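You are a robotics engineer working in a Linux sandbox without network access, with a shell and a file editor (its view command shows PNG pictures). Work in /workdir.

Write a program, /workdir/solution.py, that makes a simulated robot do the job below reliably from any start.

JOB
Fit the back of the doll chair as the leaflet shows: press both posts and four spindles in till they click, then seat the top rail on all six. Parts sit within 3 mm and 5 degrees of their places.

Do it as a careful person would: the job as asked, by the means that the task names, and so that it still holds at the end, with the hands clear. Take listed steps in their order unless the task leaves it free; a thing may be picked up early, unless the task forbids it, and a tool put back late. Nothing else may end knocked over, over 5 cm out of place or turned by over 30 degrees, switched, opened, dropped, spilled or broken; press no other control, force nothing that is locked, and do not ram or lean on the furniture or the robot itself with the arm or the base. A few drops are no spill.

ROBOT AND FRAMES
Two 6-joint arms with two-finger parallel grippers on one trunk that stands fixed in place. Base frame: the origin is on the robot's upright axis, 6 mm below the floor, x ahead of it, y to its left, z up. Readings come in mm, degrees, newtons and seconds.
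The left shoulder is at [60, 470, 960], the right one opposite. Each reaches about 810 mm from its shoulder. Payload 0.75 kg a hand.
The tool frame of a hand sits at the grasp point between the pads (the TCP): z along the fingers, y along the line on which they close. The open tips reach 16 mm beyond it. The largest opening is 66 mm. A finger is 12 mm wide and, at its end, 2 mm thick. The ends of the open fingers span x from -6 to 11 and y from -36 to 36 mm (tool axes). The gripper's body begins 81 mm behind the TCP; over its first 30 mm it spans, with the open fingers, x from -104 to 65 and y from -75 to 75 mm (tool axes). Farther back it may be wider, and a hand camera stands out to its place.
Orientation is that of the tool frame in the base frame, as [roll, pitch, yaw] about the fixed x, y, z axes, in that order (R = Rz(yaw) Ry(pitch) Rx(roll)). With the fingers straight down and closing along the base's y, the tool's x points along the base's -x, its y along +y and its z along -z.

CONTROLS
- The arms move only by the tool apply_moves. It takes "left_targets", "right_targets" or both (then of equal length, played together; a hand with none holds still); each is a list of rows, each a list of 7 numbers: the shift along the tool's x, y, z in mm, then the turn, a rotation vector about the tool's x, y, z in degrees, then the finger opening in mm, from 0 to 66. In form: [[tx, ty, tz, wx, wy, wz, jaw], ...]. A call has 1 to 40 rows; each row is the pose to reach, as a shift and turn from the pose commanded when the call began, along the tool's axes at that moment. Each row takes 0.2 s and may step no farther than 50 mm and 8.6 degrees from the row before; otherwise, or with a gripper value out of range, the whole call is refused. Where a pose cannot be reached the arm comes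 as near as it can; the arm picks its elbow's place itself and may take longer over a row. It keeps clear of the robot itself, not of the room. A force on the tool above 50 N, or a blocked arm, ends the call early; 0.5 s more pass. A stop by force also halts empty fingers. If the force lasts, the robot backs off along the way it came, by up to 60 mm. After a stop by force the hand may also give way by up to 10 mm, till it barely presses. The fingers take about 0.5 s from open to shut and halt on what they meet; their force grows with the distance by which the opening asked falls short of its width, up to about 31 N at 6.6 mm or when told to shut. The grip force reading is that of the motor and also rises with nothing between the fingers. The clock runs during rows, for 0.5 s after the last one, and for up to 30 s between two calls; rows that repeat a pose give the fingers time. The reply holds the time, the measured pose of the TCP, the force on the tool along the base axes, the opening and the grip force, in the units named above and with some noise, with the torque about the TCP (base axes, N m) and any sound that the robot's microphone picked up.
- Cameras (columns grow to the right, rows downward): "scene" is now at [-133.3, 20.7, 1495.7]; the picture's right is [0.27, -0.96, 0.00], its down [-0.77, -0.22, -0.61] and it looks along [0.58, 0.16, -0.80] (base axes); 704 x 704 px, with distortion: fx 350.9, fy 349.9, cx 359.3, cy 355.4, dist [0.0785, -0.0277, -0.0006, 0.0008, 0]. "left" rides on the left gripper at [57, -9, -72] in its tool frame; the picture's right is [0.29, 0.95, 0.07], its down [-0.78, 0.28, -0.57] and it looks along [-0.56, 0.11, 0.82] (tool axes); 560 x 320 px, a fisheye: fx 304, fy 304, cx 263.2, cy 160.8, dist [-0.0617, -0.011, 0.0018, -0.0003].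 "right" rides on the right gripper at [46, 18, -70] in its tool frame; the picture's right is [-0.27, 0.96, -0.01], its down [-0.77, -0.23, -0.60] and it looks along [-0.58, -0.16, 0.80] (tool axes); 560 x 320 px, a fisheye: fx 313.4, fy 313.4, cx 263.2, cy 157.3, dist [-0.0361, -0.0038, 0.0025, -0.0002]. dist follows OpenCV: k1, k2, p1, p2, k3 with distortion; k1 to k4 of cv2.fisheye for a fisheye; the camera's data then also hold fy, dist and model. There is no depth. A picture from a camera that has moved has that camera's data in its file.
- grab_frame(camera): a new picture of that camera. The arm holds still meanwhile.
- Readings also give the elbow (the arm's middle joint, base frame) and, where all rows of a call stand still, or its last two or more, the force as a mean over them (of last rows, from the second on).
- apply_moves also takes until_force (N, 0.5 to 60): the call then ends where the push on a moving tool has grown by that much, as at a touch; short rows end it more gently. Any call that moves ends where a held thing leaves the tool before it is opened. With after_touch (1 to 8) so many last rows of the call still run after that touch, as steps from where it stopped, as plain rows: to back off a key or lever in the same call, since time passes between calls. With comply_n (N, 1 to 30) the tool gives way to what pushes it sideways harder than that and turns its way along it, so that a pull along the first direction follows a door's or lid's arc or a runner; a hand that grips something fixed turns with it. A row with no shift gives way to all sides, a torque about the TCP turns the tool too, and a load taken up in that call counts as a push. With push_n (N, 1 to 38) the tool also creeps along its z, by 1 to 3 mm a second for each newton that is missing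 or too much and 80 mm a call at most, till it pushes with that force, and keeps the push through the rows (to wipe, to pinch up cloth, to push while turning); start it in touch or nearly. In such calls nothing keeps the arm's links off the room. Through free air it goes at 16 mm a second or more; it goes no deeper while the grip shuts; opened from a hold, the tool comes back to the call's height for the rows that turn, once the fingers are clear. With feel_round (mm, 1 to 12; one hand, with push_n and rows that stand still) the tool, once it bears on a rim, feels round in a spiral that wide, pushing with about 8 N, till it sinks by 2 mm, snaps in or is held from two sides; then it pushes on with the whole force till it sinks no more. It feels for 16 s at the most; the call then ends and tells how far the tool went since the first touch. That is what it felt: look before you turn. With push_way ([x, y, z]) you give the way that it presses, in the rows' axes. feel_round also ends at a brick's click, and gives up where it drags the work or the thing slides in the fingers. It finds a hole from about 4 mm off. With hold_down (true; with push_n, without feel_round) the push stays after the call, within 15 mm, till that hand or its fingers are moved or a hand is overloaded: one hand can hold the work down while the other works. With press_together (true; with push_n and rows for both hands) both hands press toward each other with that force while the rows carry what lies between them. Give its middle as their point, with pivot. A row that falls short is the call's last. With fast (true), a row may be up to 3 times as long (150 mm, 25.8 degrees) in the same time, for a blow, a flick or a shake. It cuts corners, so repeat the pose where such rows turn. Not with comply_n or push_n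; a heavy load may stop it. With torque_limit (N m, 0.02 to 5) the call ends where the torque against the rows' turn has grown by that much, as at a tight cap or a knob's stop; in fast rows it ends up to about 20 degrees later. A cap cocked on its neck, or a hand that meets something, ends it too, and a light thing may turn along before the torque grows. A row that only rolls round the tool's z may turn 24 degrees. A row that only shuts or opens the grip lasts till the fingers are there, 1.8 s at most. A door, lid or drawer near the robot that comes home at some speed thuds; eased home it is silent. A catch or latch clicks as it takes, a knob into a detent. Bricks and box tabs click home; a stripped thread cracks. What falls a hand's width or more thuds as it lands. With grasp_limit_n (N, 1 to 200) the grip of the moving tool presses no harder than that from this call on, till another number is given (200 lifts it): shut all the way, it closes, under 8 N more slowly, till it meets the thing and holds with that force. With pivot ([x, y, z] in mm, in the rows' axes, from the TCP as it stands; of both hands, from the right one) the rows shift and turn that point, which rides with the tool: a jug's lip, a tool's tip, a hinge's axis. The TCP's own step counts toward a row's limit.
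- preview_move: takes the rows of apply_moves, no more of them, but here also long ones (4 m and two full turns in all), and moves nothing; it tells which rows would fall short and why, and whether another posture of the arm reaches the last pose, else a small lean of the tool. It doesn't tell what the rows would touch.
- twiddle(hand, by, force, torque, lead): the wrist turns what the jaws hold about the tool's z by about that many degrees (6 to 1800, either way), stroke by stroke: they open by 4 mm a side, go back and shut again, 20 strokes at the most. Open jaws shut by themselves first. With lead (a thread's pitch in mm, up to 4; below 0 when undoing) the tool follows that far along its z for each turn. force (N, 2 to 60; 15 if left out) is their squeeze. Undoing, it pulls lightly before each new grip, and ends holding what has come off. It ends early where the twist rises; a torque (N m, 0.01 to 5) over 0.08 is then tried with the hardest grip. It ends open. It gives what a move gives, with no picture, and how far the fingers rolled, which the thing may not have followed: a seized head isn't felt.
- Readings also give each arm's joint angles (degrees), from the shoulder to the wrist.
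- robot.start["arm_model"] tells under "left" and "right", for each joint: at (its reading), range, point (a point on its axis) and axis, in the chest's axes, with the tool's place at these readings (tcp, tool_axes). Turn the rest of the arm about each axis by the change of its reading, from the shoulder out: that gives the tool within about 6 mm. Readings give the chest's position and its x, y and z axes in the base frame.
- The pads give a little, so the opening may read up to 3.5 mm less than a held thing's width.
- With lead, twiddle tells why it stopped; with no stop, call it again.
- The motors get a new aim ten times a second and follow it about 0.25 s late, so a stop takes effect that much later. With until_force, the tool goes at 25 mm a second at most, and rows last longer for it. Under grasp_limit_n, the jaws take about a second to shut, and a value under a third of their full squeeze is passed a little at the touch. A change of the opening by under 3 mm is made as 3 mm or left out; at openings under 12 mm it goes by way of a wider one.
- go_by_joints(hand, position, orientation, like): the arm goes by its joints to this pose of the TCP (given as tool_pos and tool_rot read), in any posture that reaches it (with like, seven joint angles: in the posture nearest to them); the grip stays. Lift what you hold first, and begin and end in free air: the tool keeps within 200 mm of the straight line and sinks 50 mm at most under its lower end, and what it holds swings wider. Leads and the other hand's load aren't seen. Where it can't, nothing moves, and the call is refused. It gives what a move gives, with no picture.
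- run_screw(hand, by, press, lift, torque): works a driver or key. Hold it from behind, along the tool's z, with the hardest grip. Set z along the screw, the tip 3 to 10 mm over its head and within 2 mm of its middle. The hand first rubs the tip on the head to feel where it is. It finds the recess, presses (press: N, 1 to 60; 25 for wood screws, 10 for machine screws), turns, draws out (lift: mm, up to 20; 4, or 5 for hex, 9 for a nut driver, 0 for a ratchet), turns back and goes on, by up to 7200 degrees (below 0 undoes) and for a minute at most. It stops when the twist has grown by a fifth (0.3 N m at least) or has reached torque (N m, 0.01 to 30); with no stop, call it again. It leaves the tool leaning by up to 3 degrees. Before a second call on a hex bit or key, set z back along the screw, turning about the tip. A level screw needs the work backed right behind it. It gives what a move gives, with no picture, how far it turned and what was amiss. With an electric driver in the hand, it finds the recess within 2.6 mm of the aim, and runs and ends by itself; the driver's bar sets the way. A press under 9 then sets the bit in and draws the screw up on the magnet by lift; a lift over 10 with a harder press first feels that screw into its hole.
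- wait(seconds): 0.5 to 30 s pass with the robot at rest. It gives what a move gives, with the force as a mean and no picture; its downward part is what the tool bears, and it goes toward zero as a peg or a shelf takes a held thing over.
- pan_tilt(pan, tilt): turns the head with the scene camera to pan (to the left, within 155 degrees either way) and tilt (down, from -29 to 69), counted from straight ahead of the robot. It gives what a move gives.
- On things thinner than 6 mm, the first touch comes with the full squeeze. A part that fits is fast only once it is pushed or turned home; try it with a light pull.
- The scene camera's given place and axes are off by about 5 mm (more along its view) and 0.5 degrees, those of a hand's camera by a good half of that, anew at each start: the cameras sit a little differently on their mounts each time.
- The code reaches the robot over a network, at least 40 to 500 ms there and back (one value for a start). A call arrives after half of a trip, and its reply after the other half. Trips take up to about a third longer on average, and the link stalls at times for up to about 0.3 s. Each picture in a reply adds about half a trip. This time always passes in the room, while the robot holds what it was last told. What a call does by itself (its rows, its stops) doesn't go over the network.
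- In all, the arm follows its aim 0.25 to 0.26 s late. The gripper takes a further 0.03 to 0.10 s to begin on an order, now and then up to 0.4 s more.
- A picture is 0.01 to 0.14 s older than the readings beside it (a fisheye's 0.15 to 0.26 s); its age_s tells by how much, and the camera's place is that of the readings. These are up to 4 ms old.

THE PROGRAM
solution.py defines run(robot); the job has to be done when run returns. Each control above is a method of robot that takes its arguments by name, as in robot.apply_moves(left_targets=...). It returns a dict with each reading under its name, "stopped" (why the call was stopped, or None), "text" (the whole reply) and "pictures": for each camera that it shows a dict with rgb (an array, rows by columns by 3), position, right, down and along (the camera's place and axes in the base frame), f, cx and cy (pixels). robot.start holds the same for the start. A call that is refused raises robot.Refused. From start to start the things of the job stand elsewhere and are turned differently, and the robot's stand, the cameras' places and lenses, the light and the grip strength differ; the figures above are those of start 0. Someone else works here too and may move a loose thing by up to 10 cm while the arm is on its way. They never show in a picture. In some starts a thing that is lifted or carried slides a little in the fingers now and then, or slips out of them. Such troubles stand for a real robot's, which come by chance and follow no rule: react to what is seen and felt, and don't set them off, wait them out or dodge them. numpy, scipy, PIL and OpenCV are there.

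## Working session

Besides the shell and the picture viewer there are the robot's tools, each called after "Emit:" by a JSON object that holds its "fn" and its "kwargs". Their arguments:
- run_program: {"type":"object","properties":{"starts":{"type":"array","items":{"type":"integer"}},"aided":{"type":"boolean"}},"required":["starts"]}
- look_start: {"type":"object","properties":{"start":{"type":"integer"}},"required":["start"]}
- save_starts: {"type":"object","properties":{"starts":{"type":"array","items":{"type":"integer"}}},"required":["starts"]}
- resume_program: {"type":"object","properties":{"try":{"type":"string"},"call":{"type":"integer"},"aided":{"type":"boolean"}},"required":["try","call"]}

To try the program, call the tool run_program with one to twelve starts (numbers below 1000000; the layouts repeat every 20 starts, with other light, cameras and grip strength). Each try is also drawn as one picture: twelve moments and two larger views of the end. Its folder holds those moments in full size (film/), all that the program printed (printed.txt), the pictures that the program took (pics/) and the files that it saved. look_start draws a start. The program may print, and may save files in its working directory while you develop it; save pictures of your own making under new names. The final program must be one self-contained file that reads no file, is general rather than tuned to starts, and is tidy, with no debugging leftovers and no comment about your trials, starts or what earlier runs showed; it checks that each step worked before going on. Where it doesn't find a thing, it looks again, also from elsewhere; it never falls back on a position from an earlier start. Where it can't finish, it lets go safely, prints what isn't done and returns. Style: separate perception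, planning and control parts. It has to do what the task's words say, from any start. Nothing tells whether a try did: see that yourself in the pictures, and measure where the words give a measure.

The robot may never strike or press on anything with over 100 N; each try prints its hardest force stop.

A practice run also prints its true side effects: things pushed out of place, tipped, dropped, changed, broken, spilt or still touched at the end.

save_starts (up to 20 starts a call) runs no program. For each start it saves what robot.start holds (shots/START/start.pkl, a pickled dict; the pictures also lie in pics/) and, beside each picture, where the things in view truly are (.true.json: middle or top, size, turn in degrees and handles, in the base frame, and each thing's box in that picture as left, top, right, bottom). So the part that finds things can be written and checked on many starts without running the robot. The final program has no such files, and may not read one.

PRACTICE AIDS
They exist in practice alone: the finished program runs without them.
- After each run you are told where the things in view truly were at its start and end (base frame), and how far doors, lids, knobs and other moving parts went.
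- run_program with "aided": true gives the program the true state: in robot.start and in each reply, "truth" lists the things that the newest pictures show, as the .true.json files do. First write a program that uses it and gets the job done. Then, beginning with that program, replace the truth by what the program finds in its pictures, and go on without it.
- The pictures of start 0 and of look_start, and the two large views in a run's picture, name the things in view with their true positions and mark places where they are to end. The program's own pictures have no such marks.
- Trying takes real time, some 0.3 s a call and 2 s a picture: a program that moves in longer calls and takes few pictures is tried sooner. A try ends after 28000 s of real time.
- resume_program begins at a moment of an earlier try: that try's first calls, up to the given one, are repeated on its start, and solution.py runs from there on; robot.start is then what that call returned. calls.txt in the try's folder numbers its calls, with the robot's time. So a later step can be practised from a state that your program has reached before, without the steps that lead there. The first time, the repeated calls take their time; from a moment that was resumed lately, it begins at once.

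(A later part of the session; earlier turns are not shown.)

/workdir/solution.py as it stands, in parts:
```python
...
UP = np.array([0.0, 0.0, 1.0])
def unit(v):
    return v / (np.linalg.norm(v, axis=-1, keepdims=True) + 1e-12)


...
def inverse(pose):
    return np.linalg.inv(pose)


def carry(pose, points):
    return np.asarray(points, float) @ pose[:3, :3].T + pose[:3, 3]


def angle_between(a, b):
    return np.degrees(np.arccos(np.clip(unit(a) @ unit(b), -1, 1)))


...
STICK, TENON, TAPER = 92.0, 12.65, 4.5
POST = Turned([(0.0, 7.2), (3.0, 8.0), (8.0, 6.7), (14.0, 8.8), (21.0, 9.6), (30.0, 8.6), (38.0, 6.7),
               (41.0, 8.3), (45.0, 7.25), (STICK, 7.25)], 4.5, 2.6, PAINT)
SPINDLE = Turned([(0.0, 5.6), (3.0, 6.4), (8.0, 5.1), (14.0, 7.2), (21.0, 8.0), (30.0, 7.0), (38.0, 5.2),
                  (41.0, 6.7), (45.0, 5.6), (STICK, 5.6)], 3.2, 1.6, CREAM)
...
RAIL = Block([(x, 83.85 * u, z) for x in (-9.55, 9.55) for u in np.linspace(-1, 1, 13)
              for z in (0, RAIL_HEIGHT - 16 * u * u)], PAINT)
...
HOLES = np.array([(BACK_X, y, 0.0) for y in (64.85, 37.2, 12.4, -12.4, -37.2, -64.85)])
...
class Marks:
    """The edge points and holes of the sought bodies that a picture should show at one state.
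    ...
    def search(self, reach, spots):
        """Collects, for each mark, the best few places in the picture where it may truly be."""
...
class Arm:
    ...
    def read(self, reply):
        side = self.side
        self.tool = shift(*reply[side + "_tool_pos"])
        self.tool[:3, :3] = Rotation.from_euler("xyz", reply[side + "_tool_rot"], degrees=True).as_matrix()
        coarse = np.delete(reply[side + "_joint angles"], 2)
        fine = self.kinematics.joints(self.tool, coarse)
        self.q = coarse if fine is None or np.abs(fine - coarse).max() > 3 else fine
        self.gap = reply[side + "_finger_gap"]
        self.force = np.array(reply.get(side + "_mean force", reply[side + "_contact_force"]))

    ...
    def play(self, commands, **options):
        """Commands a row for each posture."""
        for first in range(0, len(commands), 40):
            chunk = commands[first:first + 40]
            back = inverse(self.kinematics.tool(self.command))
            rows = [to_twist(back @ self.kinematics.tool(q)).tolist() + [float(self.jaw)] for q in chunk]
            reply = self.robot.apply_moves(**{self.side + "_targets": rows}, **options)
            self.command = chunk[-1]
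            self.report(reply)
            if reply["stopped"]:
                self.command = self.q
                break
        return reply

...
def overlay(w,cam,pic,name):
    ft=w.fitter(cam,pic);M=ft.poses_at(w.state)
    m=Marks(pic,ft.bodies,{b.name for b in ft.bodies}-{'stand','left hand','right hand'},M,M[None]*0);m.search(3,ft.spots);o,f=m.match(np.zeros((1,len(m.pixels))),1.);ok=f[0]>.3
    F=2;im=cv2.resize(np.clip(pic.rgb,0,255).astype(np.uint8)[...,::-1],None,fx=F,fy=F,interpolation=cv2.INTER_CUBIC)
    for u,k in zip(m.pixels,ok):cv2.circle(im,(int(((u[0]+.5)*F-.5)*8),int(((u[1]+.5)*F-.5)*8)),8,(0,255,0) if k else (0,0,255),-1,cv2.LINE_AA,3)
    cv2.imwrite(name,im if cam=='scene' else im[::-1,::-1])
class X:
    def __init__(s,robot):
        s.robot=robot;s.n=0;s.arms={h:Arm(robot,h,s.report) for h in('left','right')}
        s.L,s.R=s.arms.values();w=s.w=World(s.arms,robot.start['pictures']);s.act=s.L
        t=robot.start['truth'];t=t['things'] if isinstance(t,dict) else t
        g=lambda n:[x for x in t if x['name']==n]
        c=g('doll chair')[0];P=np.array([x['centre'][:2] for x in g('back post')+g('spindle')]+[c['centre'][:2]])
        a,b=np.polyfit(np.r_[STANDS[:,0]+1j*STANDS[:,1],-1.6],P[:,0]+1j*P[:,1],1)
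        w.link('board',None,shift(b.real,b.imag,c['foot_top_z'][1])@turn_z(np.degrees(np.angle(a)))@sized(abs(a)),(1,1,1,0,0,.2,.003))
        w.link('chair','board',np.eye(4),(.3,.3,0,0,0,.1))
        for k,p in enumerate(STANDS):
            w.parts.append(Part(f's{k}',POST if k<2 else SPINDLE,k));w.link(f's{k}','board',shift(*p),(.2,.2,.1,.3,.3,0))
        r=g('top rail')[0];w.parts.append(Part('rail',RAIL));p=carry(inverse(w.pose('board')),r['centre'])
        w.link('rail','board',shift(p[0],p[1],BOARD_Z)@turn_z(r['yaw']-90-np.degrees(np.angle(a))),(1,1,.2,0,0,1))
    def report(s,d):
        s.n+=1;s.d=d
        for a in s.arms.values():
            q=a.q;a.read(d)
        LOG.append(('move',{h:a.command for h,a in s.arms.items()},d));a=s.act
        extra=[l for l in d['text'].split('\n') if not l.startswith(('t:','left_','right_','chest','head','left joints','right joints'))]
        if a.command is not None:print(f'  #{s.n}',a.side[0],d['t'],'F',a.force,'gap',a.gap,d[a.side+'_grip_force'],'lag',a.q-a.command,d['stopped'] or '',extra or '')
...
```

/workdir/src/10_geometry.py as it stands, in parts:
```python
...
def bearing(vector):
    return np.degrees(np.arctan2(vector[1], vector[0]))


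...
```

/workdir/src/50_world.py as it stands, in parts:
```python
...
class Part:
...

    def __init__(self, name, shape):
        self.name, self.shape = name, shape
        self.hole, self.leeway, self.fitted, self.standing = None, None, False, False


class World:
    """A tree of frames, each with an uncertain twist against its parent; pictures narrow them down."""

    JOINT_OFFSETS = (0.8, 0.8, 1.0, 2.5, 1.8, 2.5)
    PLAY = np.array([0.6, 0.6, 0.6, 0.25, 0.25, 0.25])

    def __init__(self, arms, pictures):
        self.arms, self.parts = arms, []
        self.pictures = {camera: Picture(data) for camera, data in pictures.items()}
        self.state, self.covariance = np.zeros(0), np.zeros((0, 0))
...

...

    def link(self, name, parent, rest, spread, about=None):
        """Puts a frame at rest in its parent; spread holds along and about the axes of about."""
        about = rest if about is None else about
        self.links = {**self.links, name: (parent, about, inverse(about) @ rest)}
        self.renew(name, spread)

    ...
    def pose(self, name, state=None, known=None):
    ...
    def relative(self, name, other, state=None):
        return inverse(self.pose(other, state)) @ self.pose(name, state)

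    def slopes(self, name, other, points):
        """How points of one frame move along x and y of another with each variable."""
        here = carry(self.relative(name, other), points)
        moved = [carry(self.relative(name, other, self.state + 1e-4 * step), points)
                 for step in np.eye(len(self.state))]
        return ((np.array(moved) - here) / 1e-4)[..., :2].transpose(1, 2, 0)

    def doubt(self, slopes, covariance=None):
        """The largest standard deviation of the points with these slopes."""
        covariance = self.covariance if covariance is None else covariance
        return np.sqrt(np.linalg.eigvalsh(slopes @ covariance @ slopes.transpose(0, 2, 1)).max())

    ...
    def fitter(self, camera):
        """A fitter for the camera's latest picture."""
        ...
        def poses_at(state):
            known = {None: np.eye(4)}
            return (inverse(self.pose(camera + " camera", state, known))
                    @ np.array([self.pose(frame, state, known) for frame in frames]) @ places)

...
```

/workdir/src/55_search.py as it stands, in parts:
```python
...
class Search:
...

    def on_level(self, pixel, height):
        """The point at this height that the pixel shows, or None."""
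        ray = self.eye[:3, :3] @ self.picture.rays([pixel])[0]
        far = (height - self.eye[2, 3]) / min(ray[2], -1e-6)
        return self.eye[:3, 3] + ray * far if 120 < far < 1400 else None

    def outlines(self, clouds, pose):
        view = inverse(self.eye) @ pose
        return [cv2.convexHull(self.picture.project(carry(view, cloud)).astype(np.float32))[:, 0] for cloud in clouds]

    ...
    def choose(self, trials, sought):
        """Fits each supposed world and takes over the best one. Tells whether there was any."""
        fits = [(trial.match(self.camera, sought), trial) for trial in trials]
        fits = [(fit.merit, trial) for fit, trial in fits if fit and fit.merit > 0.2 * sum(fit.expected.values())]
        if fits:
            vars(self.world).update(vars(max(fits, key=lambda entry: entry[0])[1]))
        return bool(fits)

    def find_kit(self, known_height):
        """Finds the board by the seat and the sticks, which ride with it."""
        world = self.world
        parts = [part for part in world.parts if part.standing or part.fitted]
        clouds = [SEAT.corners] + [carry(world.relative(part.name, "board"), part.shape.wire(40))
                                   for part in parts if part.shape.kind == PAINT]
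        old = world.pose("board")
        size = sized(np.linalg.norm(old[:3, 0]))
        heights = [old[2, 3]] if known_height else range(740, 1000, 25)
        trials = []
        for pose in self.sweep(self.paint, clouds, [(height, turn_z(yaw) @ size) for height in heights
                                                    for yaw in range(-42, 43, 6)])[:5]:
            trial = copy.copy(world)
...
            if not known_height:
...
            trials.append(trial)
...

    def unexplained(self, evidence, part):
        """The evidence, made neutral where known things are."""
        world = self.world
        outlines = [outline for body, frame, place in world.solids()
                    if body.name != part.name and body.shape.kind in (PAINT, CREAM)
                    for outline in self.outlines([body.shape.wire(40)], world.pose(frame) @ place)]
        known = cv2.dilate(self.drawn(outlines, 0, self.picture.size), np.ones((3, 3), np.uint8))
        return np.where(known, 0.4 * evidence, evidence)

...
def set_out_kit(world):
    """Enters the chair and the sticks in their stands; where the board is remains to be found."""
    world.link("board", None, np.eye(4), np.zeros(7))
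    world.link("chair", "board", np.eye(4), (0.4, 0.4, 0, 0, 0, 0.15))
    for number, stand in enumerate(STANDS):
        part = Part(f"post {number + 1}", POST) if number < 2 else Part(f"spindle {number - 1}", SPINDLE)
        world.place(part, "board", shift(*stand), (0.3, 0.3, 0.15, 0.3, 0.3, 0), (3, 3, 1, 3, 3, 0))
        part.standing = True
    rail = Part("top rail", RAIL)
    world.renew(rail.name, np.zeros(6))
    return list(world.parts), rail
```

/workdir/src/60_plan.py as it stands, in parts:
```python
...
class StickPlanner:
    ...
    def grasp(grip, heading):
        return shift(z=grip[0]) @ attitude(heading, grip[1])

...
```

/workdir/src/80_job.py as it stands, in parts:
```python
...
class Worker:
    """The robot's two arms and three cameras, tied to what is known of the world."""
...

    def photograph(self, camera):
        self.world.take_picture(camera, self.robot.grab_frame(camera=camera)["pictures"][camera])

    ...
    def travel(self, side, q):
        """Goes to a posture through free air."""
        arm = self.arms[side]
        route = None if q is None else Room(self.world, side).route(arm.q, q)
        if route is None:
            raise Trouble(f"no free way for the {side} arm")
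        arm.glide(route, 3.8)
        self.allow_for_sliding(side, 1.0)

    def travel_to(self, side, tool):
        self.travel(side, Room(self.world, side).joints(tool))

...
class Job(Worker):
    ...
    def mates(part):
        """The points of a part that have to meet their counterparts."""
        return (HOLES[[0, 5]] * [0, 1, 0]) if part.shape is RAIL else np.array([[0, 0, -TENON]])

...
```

View /workdir/start0/pics/000_scene.png

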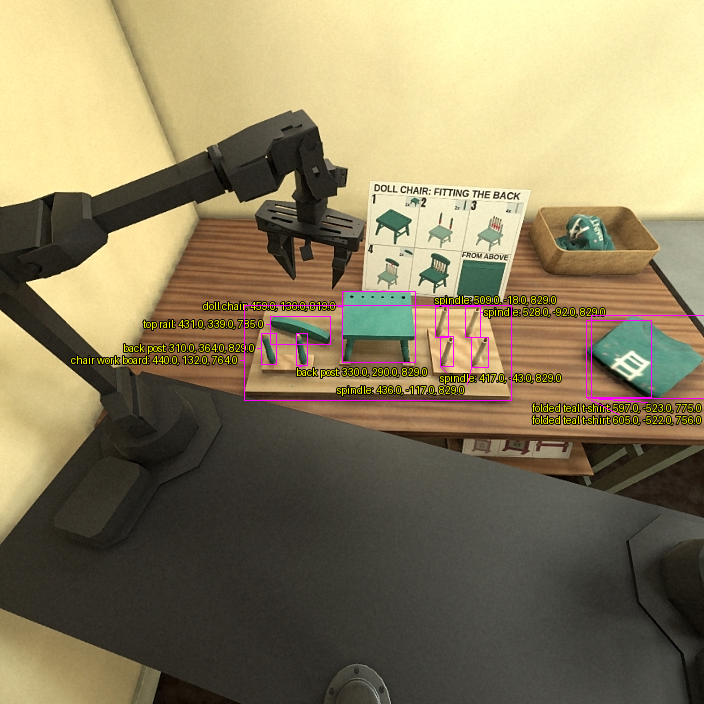

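```bash
cd /workdir && python - <<'E'
import re
p='src/55_search.py';s=open(p).read()
old=s[s.index('            trial.link("board", None, pose, (5, 5, 0.5, 0, 0, 3, 0.002'):s.index('    def unexplained')]
new='''            trial.link("board", None, pose, (5, 5, 0.5, 0, 0, 3, 0.002))
            if not known_height:
                trial.loosen_along("board", (*50 * unit(carry(inverse(pose), self.eye[:3, 3])), 0, 0, 0, 0))
            trials.append(trial)
        found = self.choose(trials, {part.name for part in parts} | {"seat"})
        if found and not known_height:  # one picture can't tell a larger kit from a nearer one
            world.loosen_along("board", 0.02 * np.r_[-carry(inverse(world.pose("board")), self.eye[:3, 3]), 0, 0, 0, 1])
        return found

'''
s=s.replace(old,new);open(p,'w').write(s)
p='src/50_world.py';s=open(p).read()
s=s.replace('''    def link(self, name,''','''    def loosen_along(self, name, change):
        """Allows for about this change, forward or back, in a group of variables."""
        way = np.zeros_like(self.state)
        way[self.slots[name]] = change
        self.covariance = self.covariance + np.outer(way, way)

    def link(self, name,''')
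open(p,'w').write(s)
E
cat > dev/hook.py <<'E'


# ---------------------------------------------------------------- development hooks
import pickle, time, traceback
np.set_printoptions(precision=2, suppress=True, linewidth=220)
class H: n=0; log=[]; truth=[]; depth=0; job=None; t=0; quiet=False; cpu=0
def _short(a):
    if isinstance(a,Step): return f"Step({a.part.name},{a.hole},{a.side},z{a.grasp[2,3]:.0f} y{a.grasp[1,3]:.0f} d{angle_between(a.grasp[:3,2],UP)-90:.0f} c{a.cost:.1f})"
    if isinstance(a,Part): return a.name
    if isinstance(a,np.ndarray): return str(a[:3,3].round(1)) if a.shape==(4,4) else str(a.round(1)) if a.size<7 else '..'
    if isinstance(a,(list,tuple)) and len(a) and isinstance(a[0],np.ndarray): return '..'
    if isinstance(a,Fit): return f"fit {sum(a.found.values()):.0f}/{sum(a.expected.values()):.0f} s{a.surprise:.1f}"
    return str(a)[:70]
def _say(*a): print('  '*H.depth+' '.join(map(str,a)))
def _trace(cls,name):
    f=getattr(cls,name)
    def g(self,*a,**k):
        _say(f'> {name}',*map(_short,a),f'[#{H.n} t{H.t:.0f}]');H.depth+=1
        try:
            r=f(self,*a,**k)
            if r is not None:_say('=',_short(r))
            return r
        except Exception as e:
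            if not getattr(e,'told',0):_say('!!',repr(e));e.told=1
            raise
        finally: H.depth-=1
    setattr(cls,name,g)
def _overlay(w,cam,name):
    pic=w.pictures[cam];ft=w.fitter(cam);M=ft.poses_at(w.state)
    m=Marks(pic,ft.bodies,{b.name for b in ft.bodies}-{'stand','legs','left hand','right hand',OTHER.get(cam,'')+' fingers'},M,M[None]*0)
    F=2;im=cv2.resize(np.clip(pic.rgb,0,255).astype(np.uint8)[...,::-1],None,fx=F,fy=F,interpolation=cv2.INTER_CUBIC)
    if m.edge_count:
        m.search(3);o,f=m.match(np.zeros((1,len(m.pixels))),1.)
        for u,k in zip(m.pixels,f[0]>.3):cv2.circle(im,(int(((u[0]+.5)*F-.5)*8),int(((u[1]+.5)*F-.5)*8)),8,(0,255,0) if k else (0,0,255),-1,cv2.LINE_AA,3)
    cv2.imwrite(name,im if cam=='scene' else im[::-1,::-1])
def _truth(w,part):
    kind={POST:'back post',SPINDLE:'spindle',RAIL:'top rail'}[part.shape];P=w.pose(part.name)
    c=carry(P,[0,0,19 if part.shape is RAIL else STICK/2])
    t=min((x for x in H.truth if x['name']==kind),key=lambda x:np.linalg.norm(c-x['centre']),default=None)
    return '' if t is None else f"err {(c-t['centre']).round(1)} tilt {angle_between(P[:3,2],UP):.1f}/{t.get('tilt')}"
class _Robot:
    def __init__(s,r): s.r=r;s.start=r.start;s.Refused=r.Refused
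    def __getattr__(s,name):
        def call(**k):
            d=getattr(s.r,name)(**k);H.n+=1;H.t=d.get('t',H.t)
            t=d.get('truth') or [];t=t['things'] if isinstance(t,dict) else t
            if name=='grab_frame':H.truth=t
            H.log.append((H.n,name,k,{a:b for a,b in d.items() if a not in('pictures','text')},{c:{a:b for a,b in p.items() if a!='rgb'} for c,p in (d.get('pictures') or {}).items()}))
            if name=='grab_frame':cv2.imwrite(f'p{H.n:03d}.png',np.asarray(d['pictures'][k['camera']]['rgb'],np.uint8)[...,::-1])
            else:
                h=k.get('hand') or ('left' if 'left_targets' in k else 'right')
                extra=[l for l in d['text'].split('\n') if l.strip() and not l.startswith(('t:','left_','right_','chest','head','left joints','right joints'))]
                _say(f'#{H.n}',h[0],len(k.get(h+'_targets',[])),'t',d['t'],'F',d.get(h+'_mean force',d[h+'_contact_force']),'gap',d[h+'_finger_gap'],'z',d[h+'_tool_pos'][2],d['stopped'] or '',extra or '')
            return d
        return call
def _snap(w):
    return dict(state=w.state,cov=w.covariance.astype(np.float64),slots=dict(w.slots),links=w.links,postures=w.postures,gaps={h:a.gap for h,a in w.arms.items()},parts=[{k:v for k,v in vars(p).items() if k!='shape'} for p in w.parts])
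_take=World.take_picture
def take_picture(w,cam,data):
    _take(w,cam,data);H.log.append((H.n,'world',cam,_snap(w)))
World.take_picture=take_picture
_match=World.match
def match(w,cam,sought,*a,**k):
    t=time.process_time();f=_match(w,cam,sought,*a,**k);t=time.process_time()-t
    if H.job is not None and w is H.job.world:
        part=next((p for p in w.parts if {p.name}==set(sought)),None);more=''
        if part:
            more=_truth(w,part);par=w.links[part.name][0]
            if par in SIDES:
                M=w.relative(part.name,par);ax=unit(M[:3,2]);more+=f' pinch {carry(inverse(M),PINCH).round(1)} dip {np.degrees(np.arctan2(-ax[2],-ax[0])):.1f}'
            C=w.relative(part.name,'chair');m=carry(C,Job.mates(part))
            if np.abs(m[:,:2]).max()<110:
                tgt=HOLES[[0,5]][np.argsort(-m[:,1])]+[0,0,STICK] if part.shape is RAIL else HOLES[np.abs(HOLES[:,1]-m[0,1]).argmin()]-[0,0,TENON]
                more+=f" miss {(m-tgt).round(1).tolist()} lean {np.degrees(C[:2,2]).round(1)} doubt {w.doubt(w.slopes(part.name,'chair',Job.mates(part))):.2f}"
        elif 'seat' in sought:
            B=w.pose('board');c=[x for x in H.truth if x['name']=='doll chair']
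            more=f"board {B[:3,3].round(1)} {bearing(B[:3,0]):.1f} {np.linalg.norm(B[:3,0]):.4f} chair {w.state[w.slots['chair']][[0,1,5]].round(1)}"+(f" err {(carry(w.pose('chair'),[-1.6,0,0])-[*c[0]['centre'][:2],c[0]['foot_top_z'][1]]).round(1)}" if c else '')
        _say(f'#{H.n} {cam}',part.name if part else 'kit' if 'seat' in sought else sought,_short(f),more,f'({t:.1f}s)')
        _overlay(w,cam,f'o{H.n:03d}_{cam}.jpg')
    return f
World.match=match
for _c in (Worker,Job,Search):
    for _n,_f in list(vars(_c).items()):
        if callable(_f) and not isinstance(_f,(staticmethod,type)) and _n not in ('__init__','report','photograph','look','allow_for_sliding','holding','misses','travel_to','on_level','outlines','sweep','unexplained','choose'): _trace(_c,_n)
_init=Worker.__init__
def init(self,robot):
    _init(self,robot);H.job=self
Worker.__init__=init
_run=run
def run(robot):
    try: _run(_Robot(robot))
    except Exception: traceback.print_exc(file=__import__('sys').stdout)
    finally:
        print('END calls',H.n,'t',H.t,'cpu',round(time.process_time()));pickle.dump(H.log,open('log.pkl','wb'))
E
cat > dev/build.sh <<'E'
#!/bin/bash
# build.sh [hook files...]
cd /workdir; cat src/*.py "$@" > solution.py; python -c "import ast;ast.parse(open('/workdir/solution.py').read())"
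E
chmod +x dev/build.sh; tail -c 100 src/80_job.py | xxd | tail -2; cd dev && python b1.py find "range(20)"
```

```text
0 True [-8.65  2.44  9.    0.1  -0.  ] (array([-0.22,  0.11, -0.54]), np.float64(0.4)) 5.5 0.4
1 True [-11.76  -3.    13.1    0.02  -0.01] (array([ 0.09, -0.51, -0.57]), np.float64(0.3)) 4.7 0.3
2 True [-28.81  -5.67  27.22   0.16  -0.04] (array([-1.32, -0.62, -0.02]), np.float64(0.6)) 4.6 0.3
3 True [-7.82  3.11 21.33 -0.15 -0.04] (array([0.57, 0.69, 0.36]), np.float64(0.3)) 5.9 0.4
4 True [-24.92  -2.02  24.72  -0.43  -0.04] (array([-0.39, -0.62,  0.05]), np.float64(-0.1)) 5.3 0.4
5 True [10.43 -0.97 -7.06 -0.56  0.02] (array([ 1.83, -1.52, -0.48]), np.float64(-2.0)) 4.8 0.4
6 True [-17.74  -1.5   14.85  -0.15  -0.03] (array([-1.  , -0.98, -0.71]), np.float64(-0.1)) 4.3 0.3
7 True [  4.12   1.25 -11.1   -0.24   0.02] (array([-0.87, -0.11, -0.61]), np.float64(0.2)) 4.8 0.3
8 True [ 18.73  -2.02 -18.84  -0.17   0.02] (array([-0.32, -0.09, -0.37]), np.float64(0.1)) 4.8 0.4
9 True [-10.61  -0.97   5.49  -0.49  -0.01] (array([-1.06, -0.05, -0.44]), np.float64(-0.5)) 5.8 0.4
10 True [ 1.29 -5.17  1.89  0.37 -0.01] (array([-1.43, -0.42, -0.74]), np.float64(0.4)) 4.8 0.3
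11 True [-10.81  -1.31  11.59   0.09  -0.02] (array([-0.28, -0.49, -0.46]), np.float64(0.5)) 4.5 0.4
12 True [  9.61   1.55 -18.48  -0.16   0.01] (array([-2.02, -0.55, -0.47]), np.float64(0.2)) 3.7 0.3
13 True [13.03  1.68 -8.45  0.65  0.02] (array([-1.36, -0.22,  0.39]), np.float64(0.1)) 3.8 0.3
14 True [ 2.45 -6.58 -8.72 -0.39 -0.01] (array([-0.45, -1.8 , -0.08]), np.float64(-1.0)) 3.9 0.3
15 True [  8.67   2.9  -13.89  -0.35   0.02] (array([-0.73, -0.61,  0.39]), np.float64(-0.8)) 3.4 0.3
16 True [-8.31 -7.12 -4.06 -0.1  -0.  ] (array([-1.02,  0.1 , -0.7 ]), np.float64(-0.4)) 4.2 0.3
17 True [-26.61   1.59  20.47   0.22  -0.04] (array([ 0.49, -0.78, -0.49]), np.float64(0.8)) 3.7 0.3
18 True [-2.34  1.13 -7.91 -0.12 -0.01] (array([-0.48, -0.6 ,  0.63]), np.float64(-0.5)) 4.4 0.3
19 True [-8.78  2.99  7.76  0.02 -0.01] (array([-0.67, -0.71, -0.41]), np.float64(0.3)) 4.1 0.3bash: xxd: command not found
```

```bash
cd /workdir && dev/build.sh dev/hook.py
```

```text
(no output)
```

Emit:
{"fn": "run_program", "kwargs": {"starts": [0,2], "aided": true}}

```text
start 0: the program ran to its end; ended at 721 s after 323 calls; force stops 0; side effects: none; picture: runs/007_start0/film.png
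truly, at the start (base frame, mm): top rail middle [431.0, 339.0, 785.0], turned 84.0 degrees; back post middle [310.0, 364.0, 829.0], turned 92.0 degrees; back post middle [330.0, 290.0, 829.0], turned -105.0 degrees; spindle middle [417.0, -43.0, 829.0], turned 3.0 degrees; spindle middle [436.0, -117.0, 829.0], turned 164.0 degrees; spindle middle [509.0, -18.0, 829.0], turned 107.0 degrees; spindle middle [528.0, -92.0, 829.0], turned 23.0 degrees; doll chair middle [459.0, 136.0, 819.0], turned -75.0 degrees; folded teal t-shirt middle [597.0, -523.0, 775.0]; folded teal t-shirt middle [605.0, -522.0, 756.0]; chair work board middle [440.0, 132.0, 764.0], turned -75.0 degrees
truly, at the end (base frame, mm): top rail middle [513.0, 150.0, 987.0], turned 105.0 degrees; back post middle [529.0, 87.0, 920.0], turned 150.0 degrees; back post middle [496.0, 213.0, 920.0], turned -61.0 degrees; spindle middle [522.0, 114.0, 920.0], turned -17.0 degrees; spindle middle [509.0, 162.0, 920.0], turned -170.0 degrees; spindle middle [516.0, 138.0, 920.0], turned 91.0 degrees; spindle middle [503.0, 186.0, 920.0], turned 71.0 degrees; doll chair middle [459.0, 136.0, 820.0], turned -75.0 degrees; chair work board middle [440.0, 131.0, 764.0], turned -75.0 degrees; chair leaflet middle [776.0, 36.0, 877.0], turned -82.0 degrees
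12 chair [ 0.3 -0.4 -0.1] err [-2.   3.4  0.4] (0.4s)
      #309 right top rail .. err [-1.9  2.3  1.7] tilt 0.2/0 pinch [-0.1 -1.2 30.9] dip 66.1 miss [[-0.3, -0.1, 15.0], [-0.7, -0.1, 15.4]] lean [ 0.  -0.2] doubt 0.45 (0.0s)
      > slide left [ 510.3  155.1 1006.5] 0.3 [#309 t698]
        #310 l 9 t 701.5 F [12.9, -7.3, 7.9] gap 18.0 z 1009.2  
      #311 right kit .. board [458.2 140.1 874.5] 14.9 1.0012 chair [ 0.3 -0.4 -0.1] err [-1.9  3.4  0.5] (0.4s)
      #311 right top rail .. err [-2.1  2.8  0.9] tilt 0.3/0 pinch [-0.1 -0.7 30.8] dip 66.1 miss [[0.2, 0.1, 2.4], [0.3, 0.1, 2.2]] lean [0.3 0.1] doubt 0.68 (0.1s)
    > press left [ 510.4  154.6 1004.4] 25 [#311 t702]
      #312 l 3 t 704.0 F [10.49, -4.9, 3.74] gap 18.0 z 1009.3  
      #313 l 3 t 705.6 F [2.68, -0.54, 12.6] gap 18.0 z 1009.0  
      #314 l 3 t 707.1 F [7.23, -3.17, 21.95] gap 18.0 z 1008.9  
      #315 l 3 t 708.6 F [-8.32, 5.76, 15.1] gap 18.0 z 1008.8  
      #316 l 3 t 710.1 F [-13.29, 8.59, 15.61] gap 18.0 z 1008.8  
      #317 l 3 t 711.6 F [-18.01, 11.2, 16.87] gap 18.0 z 1008.9  
      #318 l 3 t 713.1 F [10.43, -2.84, 33.44] gap 18.0 z 1008.8  
      #319 l 3 t 714.5 F [-0.44, 2.27, 28.09] gap 18.0 z 1008.8  
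      #320 l 4 t 716.1 F [6.61, -4.68, 4.02] gap 18.0 z 1009.3  
      = False
    > let_go Step(top rail,None,left,z27 y0 d66 c2.2) [53.7  0.  92. ] [#320 t716]
      #321 l 2 t 717.6 F [10.31, -5.77, 3.23] gap 30.0 z 1009.3  
      > slide left [ 505.8  177.4 1056.7] 1.5 [#321 t718]
        #322 l 9 t 720.4 F [-0.5, -0.2, -6.8] gap 30.0 z 1062.9  
    #323 right kit .. board [458.3 140.1 874.5] 14.9 1.0012 chair [ 0.3 -0.4 -0.1] err [-1.8  3.3  0.5] (0.5s)
    #323 right top rail .. err [-1.7  3.4  0.5] tilt 0.1/0 miss [[0.7, -0.2, 1.8], [0.3, -0.2, 2.0]] lean [ 0.1 -0.1] doubt 1.01 (0.1s)
    !! Trouble("top rail didn't click")
Traceback (most recent call last):
  File "solution.py", line 1689, in run
    try: _run(_Robot(robot))
         ~~~~^^^^^^^^^^^^^^^
  File "solution.py", line 1598, in run
    Job(robot).work()
    ~~~~~~~~~~~~~~~^^
  File "solution.py", line 1618, in g
    r=f(self,*a,**k)
  File "solution.py", line 1592, in work
    self.fit_part(plan_rail(self.world, self.rail))
    ~~~~~~~~~~~~~^^^^^^^^^^^^^^^^^^^^^^^^^^^^^^^^^^
  File "solution.py", line 1618, in g
    r=f(self,*a,**k)
  File "solution.py", line 1585, in fit_part
    raise Trouble(f"{step.part.name} didn't click")
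<run_path>.Trouble: top rail didn't click
END calls 323 t 720.4 cpu 90

start 2: the program ran to its end; ended at 173 s after 85 calls; force stops 0; side effects: the hand isn't clear of chair post2; picture: runs/007_start2/film.png
truly, at the start (base frame, mm): top rail middle [419.0, 337.0, 781.0], turned -74.0 degrees; back post middle [292.0, 363.0, 827.0], turned 136.0 degrees; back post middle [300.0, 284.0, 827.0], turned -44.0 degrees; spindle middle [339.0, -71.0, 827.0], turned 161.0 degrees; spindle middle [347.0, -150.0, 827.0], turned -19.0 degrees; spindle middle [437.0, -61.0, 827.0], turned -69.0 degrees; spindle middle [446.0, -140.0, 827.0], turned -119.0 degrees; doll chair middle [409.0, 106.0, 817.0], turned -84.0 degrees; chair work board middle [390.0, 104.0, 759.0], turned -84.0 degrees
truly, at the end (base frame, mm): top rail middle [419.0, 337.0, 781.0], turned -74.0 degrees; back post middle [474.0, 45.0, 921.0], turned -170.0 degrees; back post middle [460.0, 179.0, 922.0], turned 37.0 degrees; spindle middle [339.0, -71.0, 827.0], turned 161.0 degrees; spindle middle [347.0, -150.0, 827.0], turned -19.0 degrees; spindle middle [437.0, -61.0, 827.0], turned -69.0 degrees; spindle middle [446.0, -140.0, 827.0], turned -119.0 degrees; doll chair middle [409.0, 106.0, 817.0], turned -84.0 degrees; chair work board middle [390.0, 104.0, 759.0], turned -84.0 degrees
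F [5.4, -7.7, 2.6] gap 15.6 z 956.2  
      #71 right kit .. board [411.7 103.8 873.3] 6.2 1.0376 chair [ 0.1 -0.4 -0. ] err [ 1.2 -2.8  0.3] (0.4s)
      #71 right post 2 .. err [ 0.7 -3.1  0. ] tilt 0.1/0 pinch [ 0.2 -0.1 57.3] dip 56.0 miss [[0.7, -0.3, 15.4]] lean [-0.  -0.1] doubt 0.58 (0.1s)
      > slide left [458.6 176.9 941.7] 0.3 [#71 t155]
        #72 l 7 t 157.6 F [0.8, -2.3, 4.8] gap 15.6 z 943.0  
      #73 right kit .. board [411.7 103.8 873.3] 6.2 1.0377 chair [ 0.1 -0.4 -0. ] err [ 1.2 -2.8  0.3] (0.4s)
      #73 right post 2 .. err [ 1.6 -3.5  1. ] tilt 0.2/0 pinch [ 0.2  0.2 57.2] dip 55.8 miss [[0.7, 0.1, 2.8]] lean [-0.2  0. ] doubt 1.58 (0.1s)
    > press left [458.4 177.  939.5] 25 [#73 t158]
      #74 l 3 t 159.4 F [1.05, -2.95, 11.14] gap 15.6 z 941.8  
      #75 l 3 t 160.5 F [-7.33, 6.91, 10.06] gap 15.6 z 941.8  
      #76 l 3 t 161.8 F [-2.81, 2.03, 16.1] gap 15.6 z 941.8  
      #77 l 3 t 163.0 F [-5.14, 2.85, 15.66] gap 15.6 z 941.8  
      #78 l 3 t 164.1 F [-1.76, 1.45, 20.83] gap 15.6 z 941.4  
      #79 l 3 t 165.3 F [1.36, -3.45, 21.11] gap 15.6 z 941.3  
      #80 l 3 t 166.5 F [1.11, -3.33, 25.12] gap 15.6 z 941.2  
      #81 l 3 t 167.6 F [-3.61, 2.96, 25.81] gap 15.6 z 941.2  
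      #82 l 3 t 168.8 F [-1.45, 1.34, 2.73] gap 15.6 z 941.4  
      = False
    > let_go Step(post 2,0,left,z56 y0 d56 c0.6) [53.7 64.8  0. ] [#82 t169]
      #83 l 2 t 170.0 F [-0.77, 0.12, -1.13] gap 19.6 z 941.2  
      > slide left [429.6 184.5 985.9] 1.5 [#83 t170]
        #84 l 11 t 172.8 F [10.1, -9.5, -0.9] gap 19.6 z 984.7  
    #85 right kit .. board [411.6 103.7 873.3] 6.2 1.0377 chair [-0.  -0.4 -0. ] err [ 1.  -2.9  0.3] (0.4s)
    #85 right post 2 .. err [ 0.1 -3.  -0.5] tilt 0.0/0 miss [[0.0, -0.1, 0.4]] lean [ 0. -0.] doubt 0.21 (0.1s)
    !! Trouble("post 2 didn't click")
Traceback (most recent call last):
  File "solution.py", line 1689, in run
    try: _run(_Robot(robot))
         ~~~~^^^^^^^^^^^^^^^
  File "solution.py", line 1598, in run
    Job(robot).work()
    ~~~~~~~~~~~~~~~^^
  File "solution.py", line 1618, in g
    r=f(self,*a,**k)
  File "solution.py", line 1591, in work
    self.fit_part(StickPlanner(self.world, parts).next_step())
    ~~~~~~~~~~~~~^^^^^^^^^^^^^^^^^^^^^^^^^^^^^^^^^^^^^^^^^^^^^
  File "solution.py", line 1618, in g
    r=f(self,*a,**k)
  File "solution.py", line 1585, in fit_part
    raise Trouble(f"{step.part.name} didn't click")
<run_path>.Trouble: post 2 didn't click
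END calls 85 t 172.8 cpu 25
```

```bash
cd /workdir; cut -c1-200 runs/007_start0/printed.txt | head -150
```

```text
#0 left {'left fingers'} ..  (0.1s)
#0 right {'right fingers'} False  (0.1s)
> work [#0 t0]
  > survey [#0 t0]
    #1 l 0 t 1.9 F [8.2, -4.8, 7.6] gap 66.0 z 1103.0  
    #2 r 0 t 4.0 F [7.4, 3.0, 6.0] gap 66.0 z 1102.8  
    > find_kit [#3 t4]
      = True
    > find_rail top rail [#3 t4]
      = True
    > travel right [62.  18.3 81.3 -3.4 48.5  6.4] [#3 t4]
      #4 r 21 t 15.9 F [-6.6, -12.6, -2.2] gap 66.0 z 1007.8  
    #5 right {'right fingers'} ..  (0.1s)
    #5 right kit .. board [455.8 139.6 876.3] 14.9 1.0031 chair [ 0.4 -0.2  0. ] err [-4.3  3.2  3.3] (0.5s)
    > go_home right [#5 t16]
      > travel right [ 22.1 -26.6 109.7   5.7  72.6 -13.4] [#5 t16]
        #6 r 21 t 22.1 F [7.9, 5.0, 4.0] gap 66.0 z 1110.8  
    > travel left [ 42.9  -1.7 104.2  -1.   61.5   3.4] [#6 t22]
      #7 l 15 t 26.1 F [-7.7, 8.3, -2.0] gap 66.0 z 1005.5  
    #8 left {'left fingers'} ..  (0.1s)
    #8 left kit .. board [458.4 140.5 872.8] 14.9 1.0069 chair [ 0.3 -0.1 -0. ] err [-1.8  4.1 -0.2] (0.9s)
    > go_home left [#8 t26]
      > travel left [ 22.1 -26.6 109.7   5.7  72.6 -13.4] [#8 t26]
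        #9 l 15 t 31.5 F [9.1, -5.3, 4.8] gap 66.0 z 1110.4  
  > fit_part Step(post 1,5,left,z56 y0 d56 c1.7) [#9 t32]
    > take Step(post 1,5,left,z56 y0 d56 c1.7) [#9 t32]
      > go_home right [#9 t32]
      #10 l 2 t 33.3 F [8.88, -4.69, 5.86] gap 38.1 z 1110.3  
      > travel left [ -10.1  -15.5  145.8   44.9   52.3 -110. ] [#10 t33]
        #11 l 19 t 38.0 F [0.2, 0.9, 6.2] gap 38.1 z 903.9  
      #12 left kit .. board [458.4 140.3 872.5] 14.9 1.0061 chair [ 0.3 -0.1 -0. ] err [-1.9  3.8 -0.5] (0.6s)
      #12 left post 1 .. err [-2.5  1.3  0.1] tilt 1.5/0 (0.1s)
      > slide left [305.8 370.4 852.8] 1.8 [#12 t38]
        #13 l 13 t 42.7 F [1.5, 2.2, 3.6] gap 38.1 z 852.8  
      #14 left kit .. board [458.2 140.  873.5] 14.8 1.0032 chair [ 0.2 -0.1 -0. ] err [-2.1  3.5  0.5] (0.4s)
      #14 left post 1 .. err [-1.5  0.4  2. ] tilt 2.9/0 (0.2s)
      > slide left [308.4 365.1 847.9] [#14 t43]
        #15 l 7 t 46.1 F [-8.8, 2.6, 4.2] gap 38.1 z 847.8  
      > settle left [308.4 365.1 847.9] .. 1.0 4 [#15 t46]
        #16 l 2 t 47.4 F [3.0, 0.3, 2.0] gap 38.1 z 847.6  
      #17 l 2 t 48.9 F [3.34, 1.02, 2.94] gap 15.0 z 847.6  
      > slide left [308.7 364.7 886.2] 0.8 [#17 t49]
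        #18 l 13 t 52.4 F [-0.4, 0.2, -9.4] gap 15.0 z 888.0  
      #19 left kit None board [458.2 140.  873.6] 14.8 1.0029 chair [ 0.2 -0.1 -0. ] err [-2.1  3.5 -0.4] (0.1s)
      #19 left post 1 .. err [-1.8  0.6  2. ] tilt 3.1/0 pinch [-0.1 -1.1 56.1] dip 56.2 (0.1s)
    > bring Step(post 1,5,left,z56 y0 d56 c1.7) [#19 t52]
      > travel left [ 47.9  20.8  85.3 -22.8  46.2  45.1] [#19 t52]
        #20 l 23 t 58.8 F [-8.5, 12.2, -3.0] gap 15.0 z 973.7  
      #21 left kit .. board [459.5 139.6 872.8] 14.9 1.0060 chair [ 0.2 -0.1 -0. ] err [-0.8  3.1 -1.2] (0.1s)
      #21 left post 1 .. err [0.8 3.2 0.9] tilt 0.2/3 pinch [-0.1 -1.3 56.2] dip 56.4 miss [[-52.1, 3.5, 36.8]] lean [-0.2  0.1] doubt 0.65 (0.1s)
      > slide left [528.3  90.1 956.9] [#21 t59]
        #22 l 17 t 63.8 F [-14.1, 12.8, -3.9] gap 15.0 z 958.5  
      #23 left kit .. board [459.  139.6 872.8] 14.9 1.0043 chair [ 0.1 -0.1 -0. ] err [-1.4  3.1 -1.2] (0.1s)
      #23 left post 1 .. err [-0.6  3.1  0.5] tilt 0.1/3 pinch [-0.1 -1.3 56.2] dip 56.4 miss [[0.3, -0.4, 20.4]] lean [0.1 0.1] doubt 0.54 (0.1s)
      > watch right post 1 [[  0.    0.  -12.6]] .. [#23 t64]
        #24 r 27 t 71.7 F [-10.4, -9.2, 2.4] gap 66.0 z 924.4  
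        #25 right kit .. board [458.  139.8 873.6] 14.8 1.0017 chair [ 0.2 -0.2 -0.1] err [-2.4  3.3 -0.4] (0.4s)
        #25 right post 1 .. err [-2.2  3.4 -0.2] tilt 2.5/3 pinch [-0.1 -2.6 57. ] dip 59.0 miss [[2.0, -1.9, 19.1]] lean [-1.8  1.7] doubt 2.10 (0.1s)
        = ..
      > watch right post 1 [[  0.    0.  -12.6]] .. [#25 t72]
        #26 r 31 t 80.8 F [0.1, -5.2, 1.4] gap 66.0 z 945.4  
        #27 right kit .. board [458.3 140.1 873.3] 14.8 1.0021 chair [ 0.  -0.2 -0.1] err [-2.2  3.6 -0.7] (0.5s)
        #27 right post 1 .. err [-2.   3.6 -0.5] tilt 2.4/3 pinch [ 0.1 -2.5 57.2] dip 58.9 miss [[2.4, -1.2, 19.1]] lean [-2.2  0.9] doubt 0.38 (0.0s)
        = ..
      = [ 53.7 -64.8   0. ]
    > enter Step(post 1,5,left,z56 y0 d56 c1.7) [ 53.7 -64.8   0. ] [#27 t81]
      > slide left [528.   90.4 952.6] 0.5 [#27 t81]
        #28 l 7 t 84.4 F [-15.0, 13.7, -3.5] gap 15.0 z 954.2  
      > settle left [528.   90.4 952.6] [[40.8  0.2 65.2]] 0.5 [#28 t84]
        #29 l 2 t 85.6 F [-15.1, 14.2, -3.4] gap 15.0 z 954.6  
        #30 l 2 t 86.9 F [-14.8, 13.9, -3.4] gap 15.0 z 954.6  
        #31 l 2 t 88.3 F [16.6, -14.8, 1.8] gap 15.0 z 951.9  
        #32 l 2 t 89.7 F [14.6, -13.2, -1.1] gap 15.0 z 951.8  
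        #33 l 2 t 90.9 F [-2.4, 2.3, -7.0] gap 15.0 z 955.4  
        #34 l 2 t 92.3 F [15.1, -15.5, 0.7] gap 15.0 z 953.3  
      #35 right kit .. board [458.2 140.2 873.3] 14.8 1.0024 chair [-0.  -0.2 -0.1] err [-2.3  3.6 -0.7] (0.5s)
      #35 right post 1 .. err [-1.8  3.2 -0.7] tilt 0.1/1 pinch [ 0.1 -2.4 57.3] dip 58.9 miss [[0.6, 0.4, 13.9]] lean [-0.1 -0.1] doubt 0.57 (0.0s)
      > slide left [527.9  90.5 939.5] 0.3 [#35 t92]
        #36 l 7 t 95.7 F [3.2, -4.0, 5.3] gap 15.0 z 942.2  
      #37 right kit .. board [458.2 140.3 873.3] 14.8 1.0025 chair [-0.1 -0.2 -0.1] err [-2.4  3.7 -0.7] (0.5s)
      #37 right post 1 .. err [-1.5  3.2 -0.8] tilt 0.2/1 pinch [ 0.1 -2.4 57.2] dip 58.9 miss [[-0.1, 0.3, 2.9]] lean [-0.1  0.1] doubt 1.89 (0.0s)
    > press left [527.9  90.5 937.5] 25 [#37 t96]
      #38 l 3 t 98.3 F [-8.77, 8.11, 4.5] gap 15.0 z 940.5  
      #39 l 3 t 99.7 F [8.88, -9.27, 13.47] gap 15.0 z 939.6  ['heard: snap']
      #40 l 3 t 101.2 F [-2.21, 2.12, -0.79] gap 15.0 z 939.7  
      = True
    > let_go Step(post 1,5,left,z56 y0 d56 c1.7) [ 53.7 -64.8   0. ] [#40 t101]
      #41 l 2 t 102.7 F [-3.64, 4.04, -3.36] gap 20.1 z 939.3  
      > slide left [500.8  98.6 984.4] 1.5 [#41 t103]
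        #42 l 11 t 105.8 F [12.4, -11.6, -1.8] gap 20.1 z 983.9  
    #43 right kit .. board [458.2 140.3 873.3] 14.8 1.0027 chair [-0.2 -0.2 -0.2] err [-2.4  3.6 -0.7] (0.4s)
    #43 right post 1 .. err [-2.3  3.7 -0.3] tilt 0.0/0 miss [[0.0, 0.0, 0.3]] lean [ 0. -0.] doubt 0.21 (0.0s)
  > fit_part Step(post 2,0,left,z56 y0 d56 c0.6) [#43 t106]
    > take Step(post 2,0,left,z56 y0 d56 c0.6) [#43 t106]
      > go_home right [#43 t106]
        > travel right [ 22.1 -26.6 109.7   5.7  72.6 -13.4] [#43 t106]
          #44 r 27 t 113.4 F [7.9, 4.1, 4.4] gap 66.0 z 1112.0  
      #45 l 2 t 114.8 F [12.01, -11.01, -1.31] gap 38.1 z 983.7  
      > travel left [   7.7   -7.2  137.1   46.1   48.8 -104.9] [#45 t115]
        #46 l 25 t 120.9 F [2.3, -1.0, 4.3] gap 38.1 z 907.3  
      #47 left kit .. board [458.2 140.2 873.3] 14.8 1.0027 chair [-0.1 -0.2 -0.1] err [-2.4  3.6 -0.7] (0.3s)
      #47 left post 2 .. err [-3.   3.1  0.8] tilt 0.2/0 (0.1s)
      > slide left [326.3 299.  853.3] 1.8 [#47 t121]
        #48 l 13 t 125.3 F [0.7, 1.5, 5.7] gap 38.1 z 853.8  
      #49 left kit .. board [458.3 140.  873.2] 14.8 1.0025 chair [-0.1 -0.2 -0.2] err [-2.3  3.5 -0.8] (0.2s)
      #49 left post 2 .. err [-2.9  2.2  1. ] tilt 2.6/0 (0.1s)
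      > slide left [327.1 293.  846.8] [#49 t125]
        #50 l 7 t 128.4 F [-8.5, 4.3, 2.5] gap 38.1 z 848.4  
      > settle left [327.1 293.  846.8] .. 1.0 4 [#50 t128]
        #51 l 2 t 129.8 F [-7.5, 3.1, 3.2] gap 38.1 z 848.4  
      #52 l 2 t 131.2 F [-8.28, 2.55, 2.85] gap 15.0 z 848.4  
      > slide left [327.4 293.7 885.4] 0.8 [#52 t131]
        #53 l 13 t 134.7 F [-1.2, -1.9, -9.9] gap 15.0 z 889.3  
      #54 left kit .. board [458.2 140.  873.2] 14.8 1.0024 chair [-0.1 -0.2 -0.2] err [-2.4  3.4 -0.8] (0.2s)
      #54 left post 2 .. err [-3.2  2.9  0.7] tilt 2.3/1 pinch [-0.3  0.2 56.1] dip 56.7 (0.1s)
    > bring Step(post 2,0,left,z56 y0 d56 c0.6) [#54 t135]
      > travel left [ 26.   -0.1 114.2  13.9  32.3 -22.6] [#54 t135]
        #55 l 15 t 139.4 F [-10.2, 5.9, -1.8] gap 15.0 z 971.7  
      #56 left kit .. board [458.2 140.  873.2] 14.9 1.0026 chair [-0.1 -0.2 -0.2] err [-2.4  3.4 -0.8] (0.4s)
      #56 left post 2 .. err [-2.2  2.7  0.8] tilt 0.5/2 pinch [-0.3  0.3 56.1] dip 56.3 (0.1s)
      > slide left [492.  217.1 956.9] [#56 t139]
        #57 l 15 t 144.3 F [-12.0, 7.4, -1.9] gap 15.0 z 961.7  
      #58 left kit .. board [458.4 139.9 873.1] 14.8 1.0027 chair [-0.1 -0.2 -0.2] err [-2.3  3.3 -0.9] (0.5s)
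      #58 left post 2 .. err [-2.1  3.   1.3] tilt 0.4/3 pinch [-0.3  0.4 56.1] dip 56.4 miss [[0.4, -0.3, 22.0]] lean [-0.4 -0.1] doubt 0.56 (0.1s)
      > watch right post 2 [[  0.    0.  -12.6]] .. [#58 t144]
        #59 r 27 t 152.1 F [-8.2, -10.1, 3.3] gap 66.0 z 935.4  
        #60 right kit .. board [458.8 140.1 873. ] 14.9 1.0035 chair [-0.1 -0.2 -0.1] err [-1.8  3.4 -1. ] (0.1s)
        #60 right post 2 .. err [-2.4  2.5  0.4] tilt 3.7/3 pinch [-0.2 -0.3 56.9] dip 59.5 miss [[-0.1, -4.5, 21.3]] lean [-0.6  3.6] doubt 2.30 (0.1s)
        = ..
      > watch right post 2 [[  0.    0.  -12.6]] .. [#60 t152]
        #61 r 23 t 158.9 F [-0.5, -18.7, 0.1] gap 66.0 z 952.5  
        #62 right kit .. board [458.8 139.8 873.2] 15.0 1.0025 chair [-0.2 -0.3 -0.2] err [-1.9  3.1 -0.8] (0.4s)
        #62 right post 2 .. err [-2.1  2.6  0.2] tilt 2.7/3 pinch [-0.3 -0.3 57.4] dip 58.8 miss [[2.0, -2.1, 20.8]] lean [-2.2  1.6] doubt 0.50 (0.0s)
        = ..
      > watch right post 2 [[  0.    0.  -12.6]] .. [#62 t159]
        #63 r 25 t 166.2 F [-2.7, -1.6, 0.7] gap 66.0 z 972.1  
        #64 right kit .. board [458.9 139.9 873.3] 15.0 1.0023 chair [-0.2 -0.3 -0.2] err [-1.8  3.2 -0.7] (0.1s)
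        #64 right post 2 .. err [-2.   2.7  0.2] tilt 2.8/3 pinch [-0.3 -0.3 57.4] dip 58.8 miss [[2.2, -2.1, 20.8]] lean [-2.3  1.6] doubt 0.40 (0.0s)
        = ..
      = [53.7 64.8  0. ]
    > enter Step(post 2,0,left,z56 y0 d56 c0.6) [53.7 64.8  0. ] [#64 t166]
      > slide left [493.2 216.5 952.9] 0.5 [#64 t166]
        #65 l 7 t 169.1 F [-12.2, 5.5, -3.0] gap 15.0 z 956.0  
      > settle left [493.2 216.5 952.9] [[39.2 -0.6 66.4]] 0.5 [#65 t169]
        #66 l 2 t 170.4 F [-9.7, 3.2, -1.6] gap 15.0 z 956.0  
      #67 right kit .. board [458.8 139.9 873.3] 15.0 1.0020 chair [-0.2 -0.3 -0.2] err [-1.8  3.2 -0.7] (0.1s)
      #67 right post 2 .. err [-1.6  2.6 -0.3] tilt 0.4/1 pinch [-0.3 -0.4 57.3] dip 59.0 miss [[0.5, -0.1, 15.1]] lean [-0.   0.4] doubt 0.48 (0.0s)
      > slide left [493.2 216.4 939.7] 0.3 [#67 t170]
        #68 l 7 t 173.4 F [0.3, 1.8, 2.4] gap 15.0 z 943.6  
      #69 right kit .. board [458.7 139.9 873.4] 15.0 1.0017 chair [-0.2 -0.3 -0.2] err [-1.9  3.2 -0.6] (0.1s)
```

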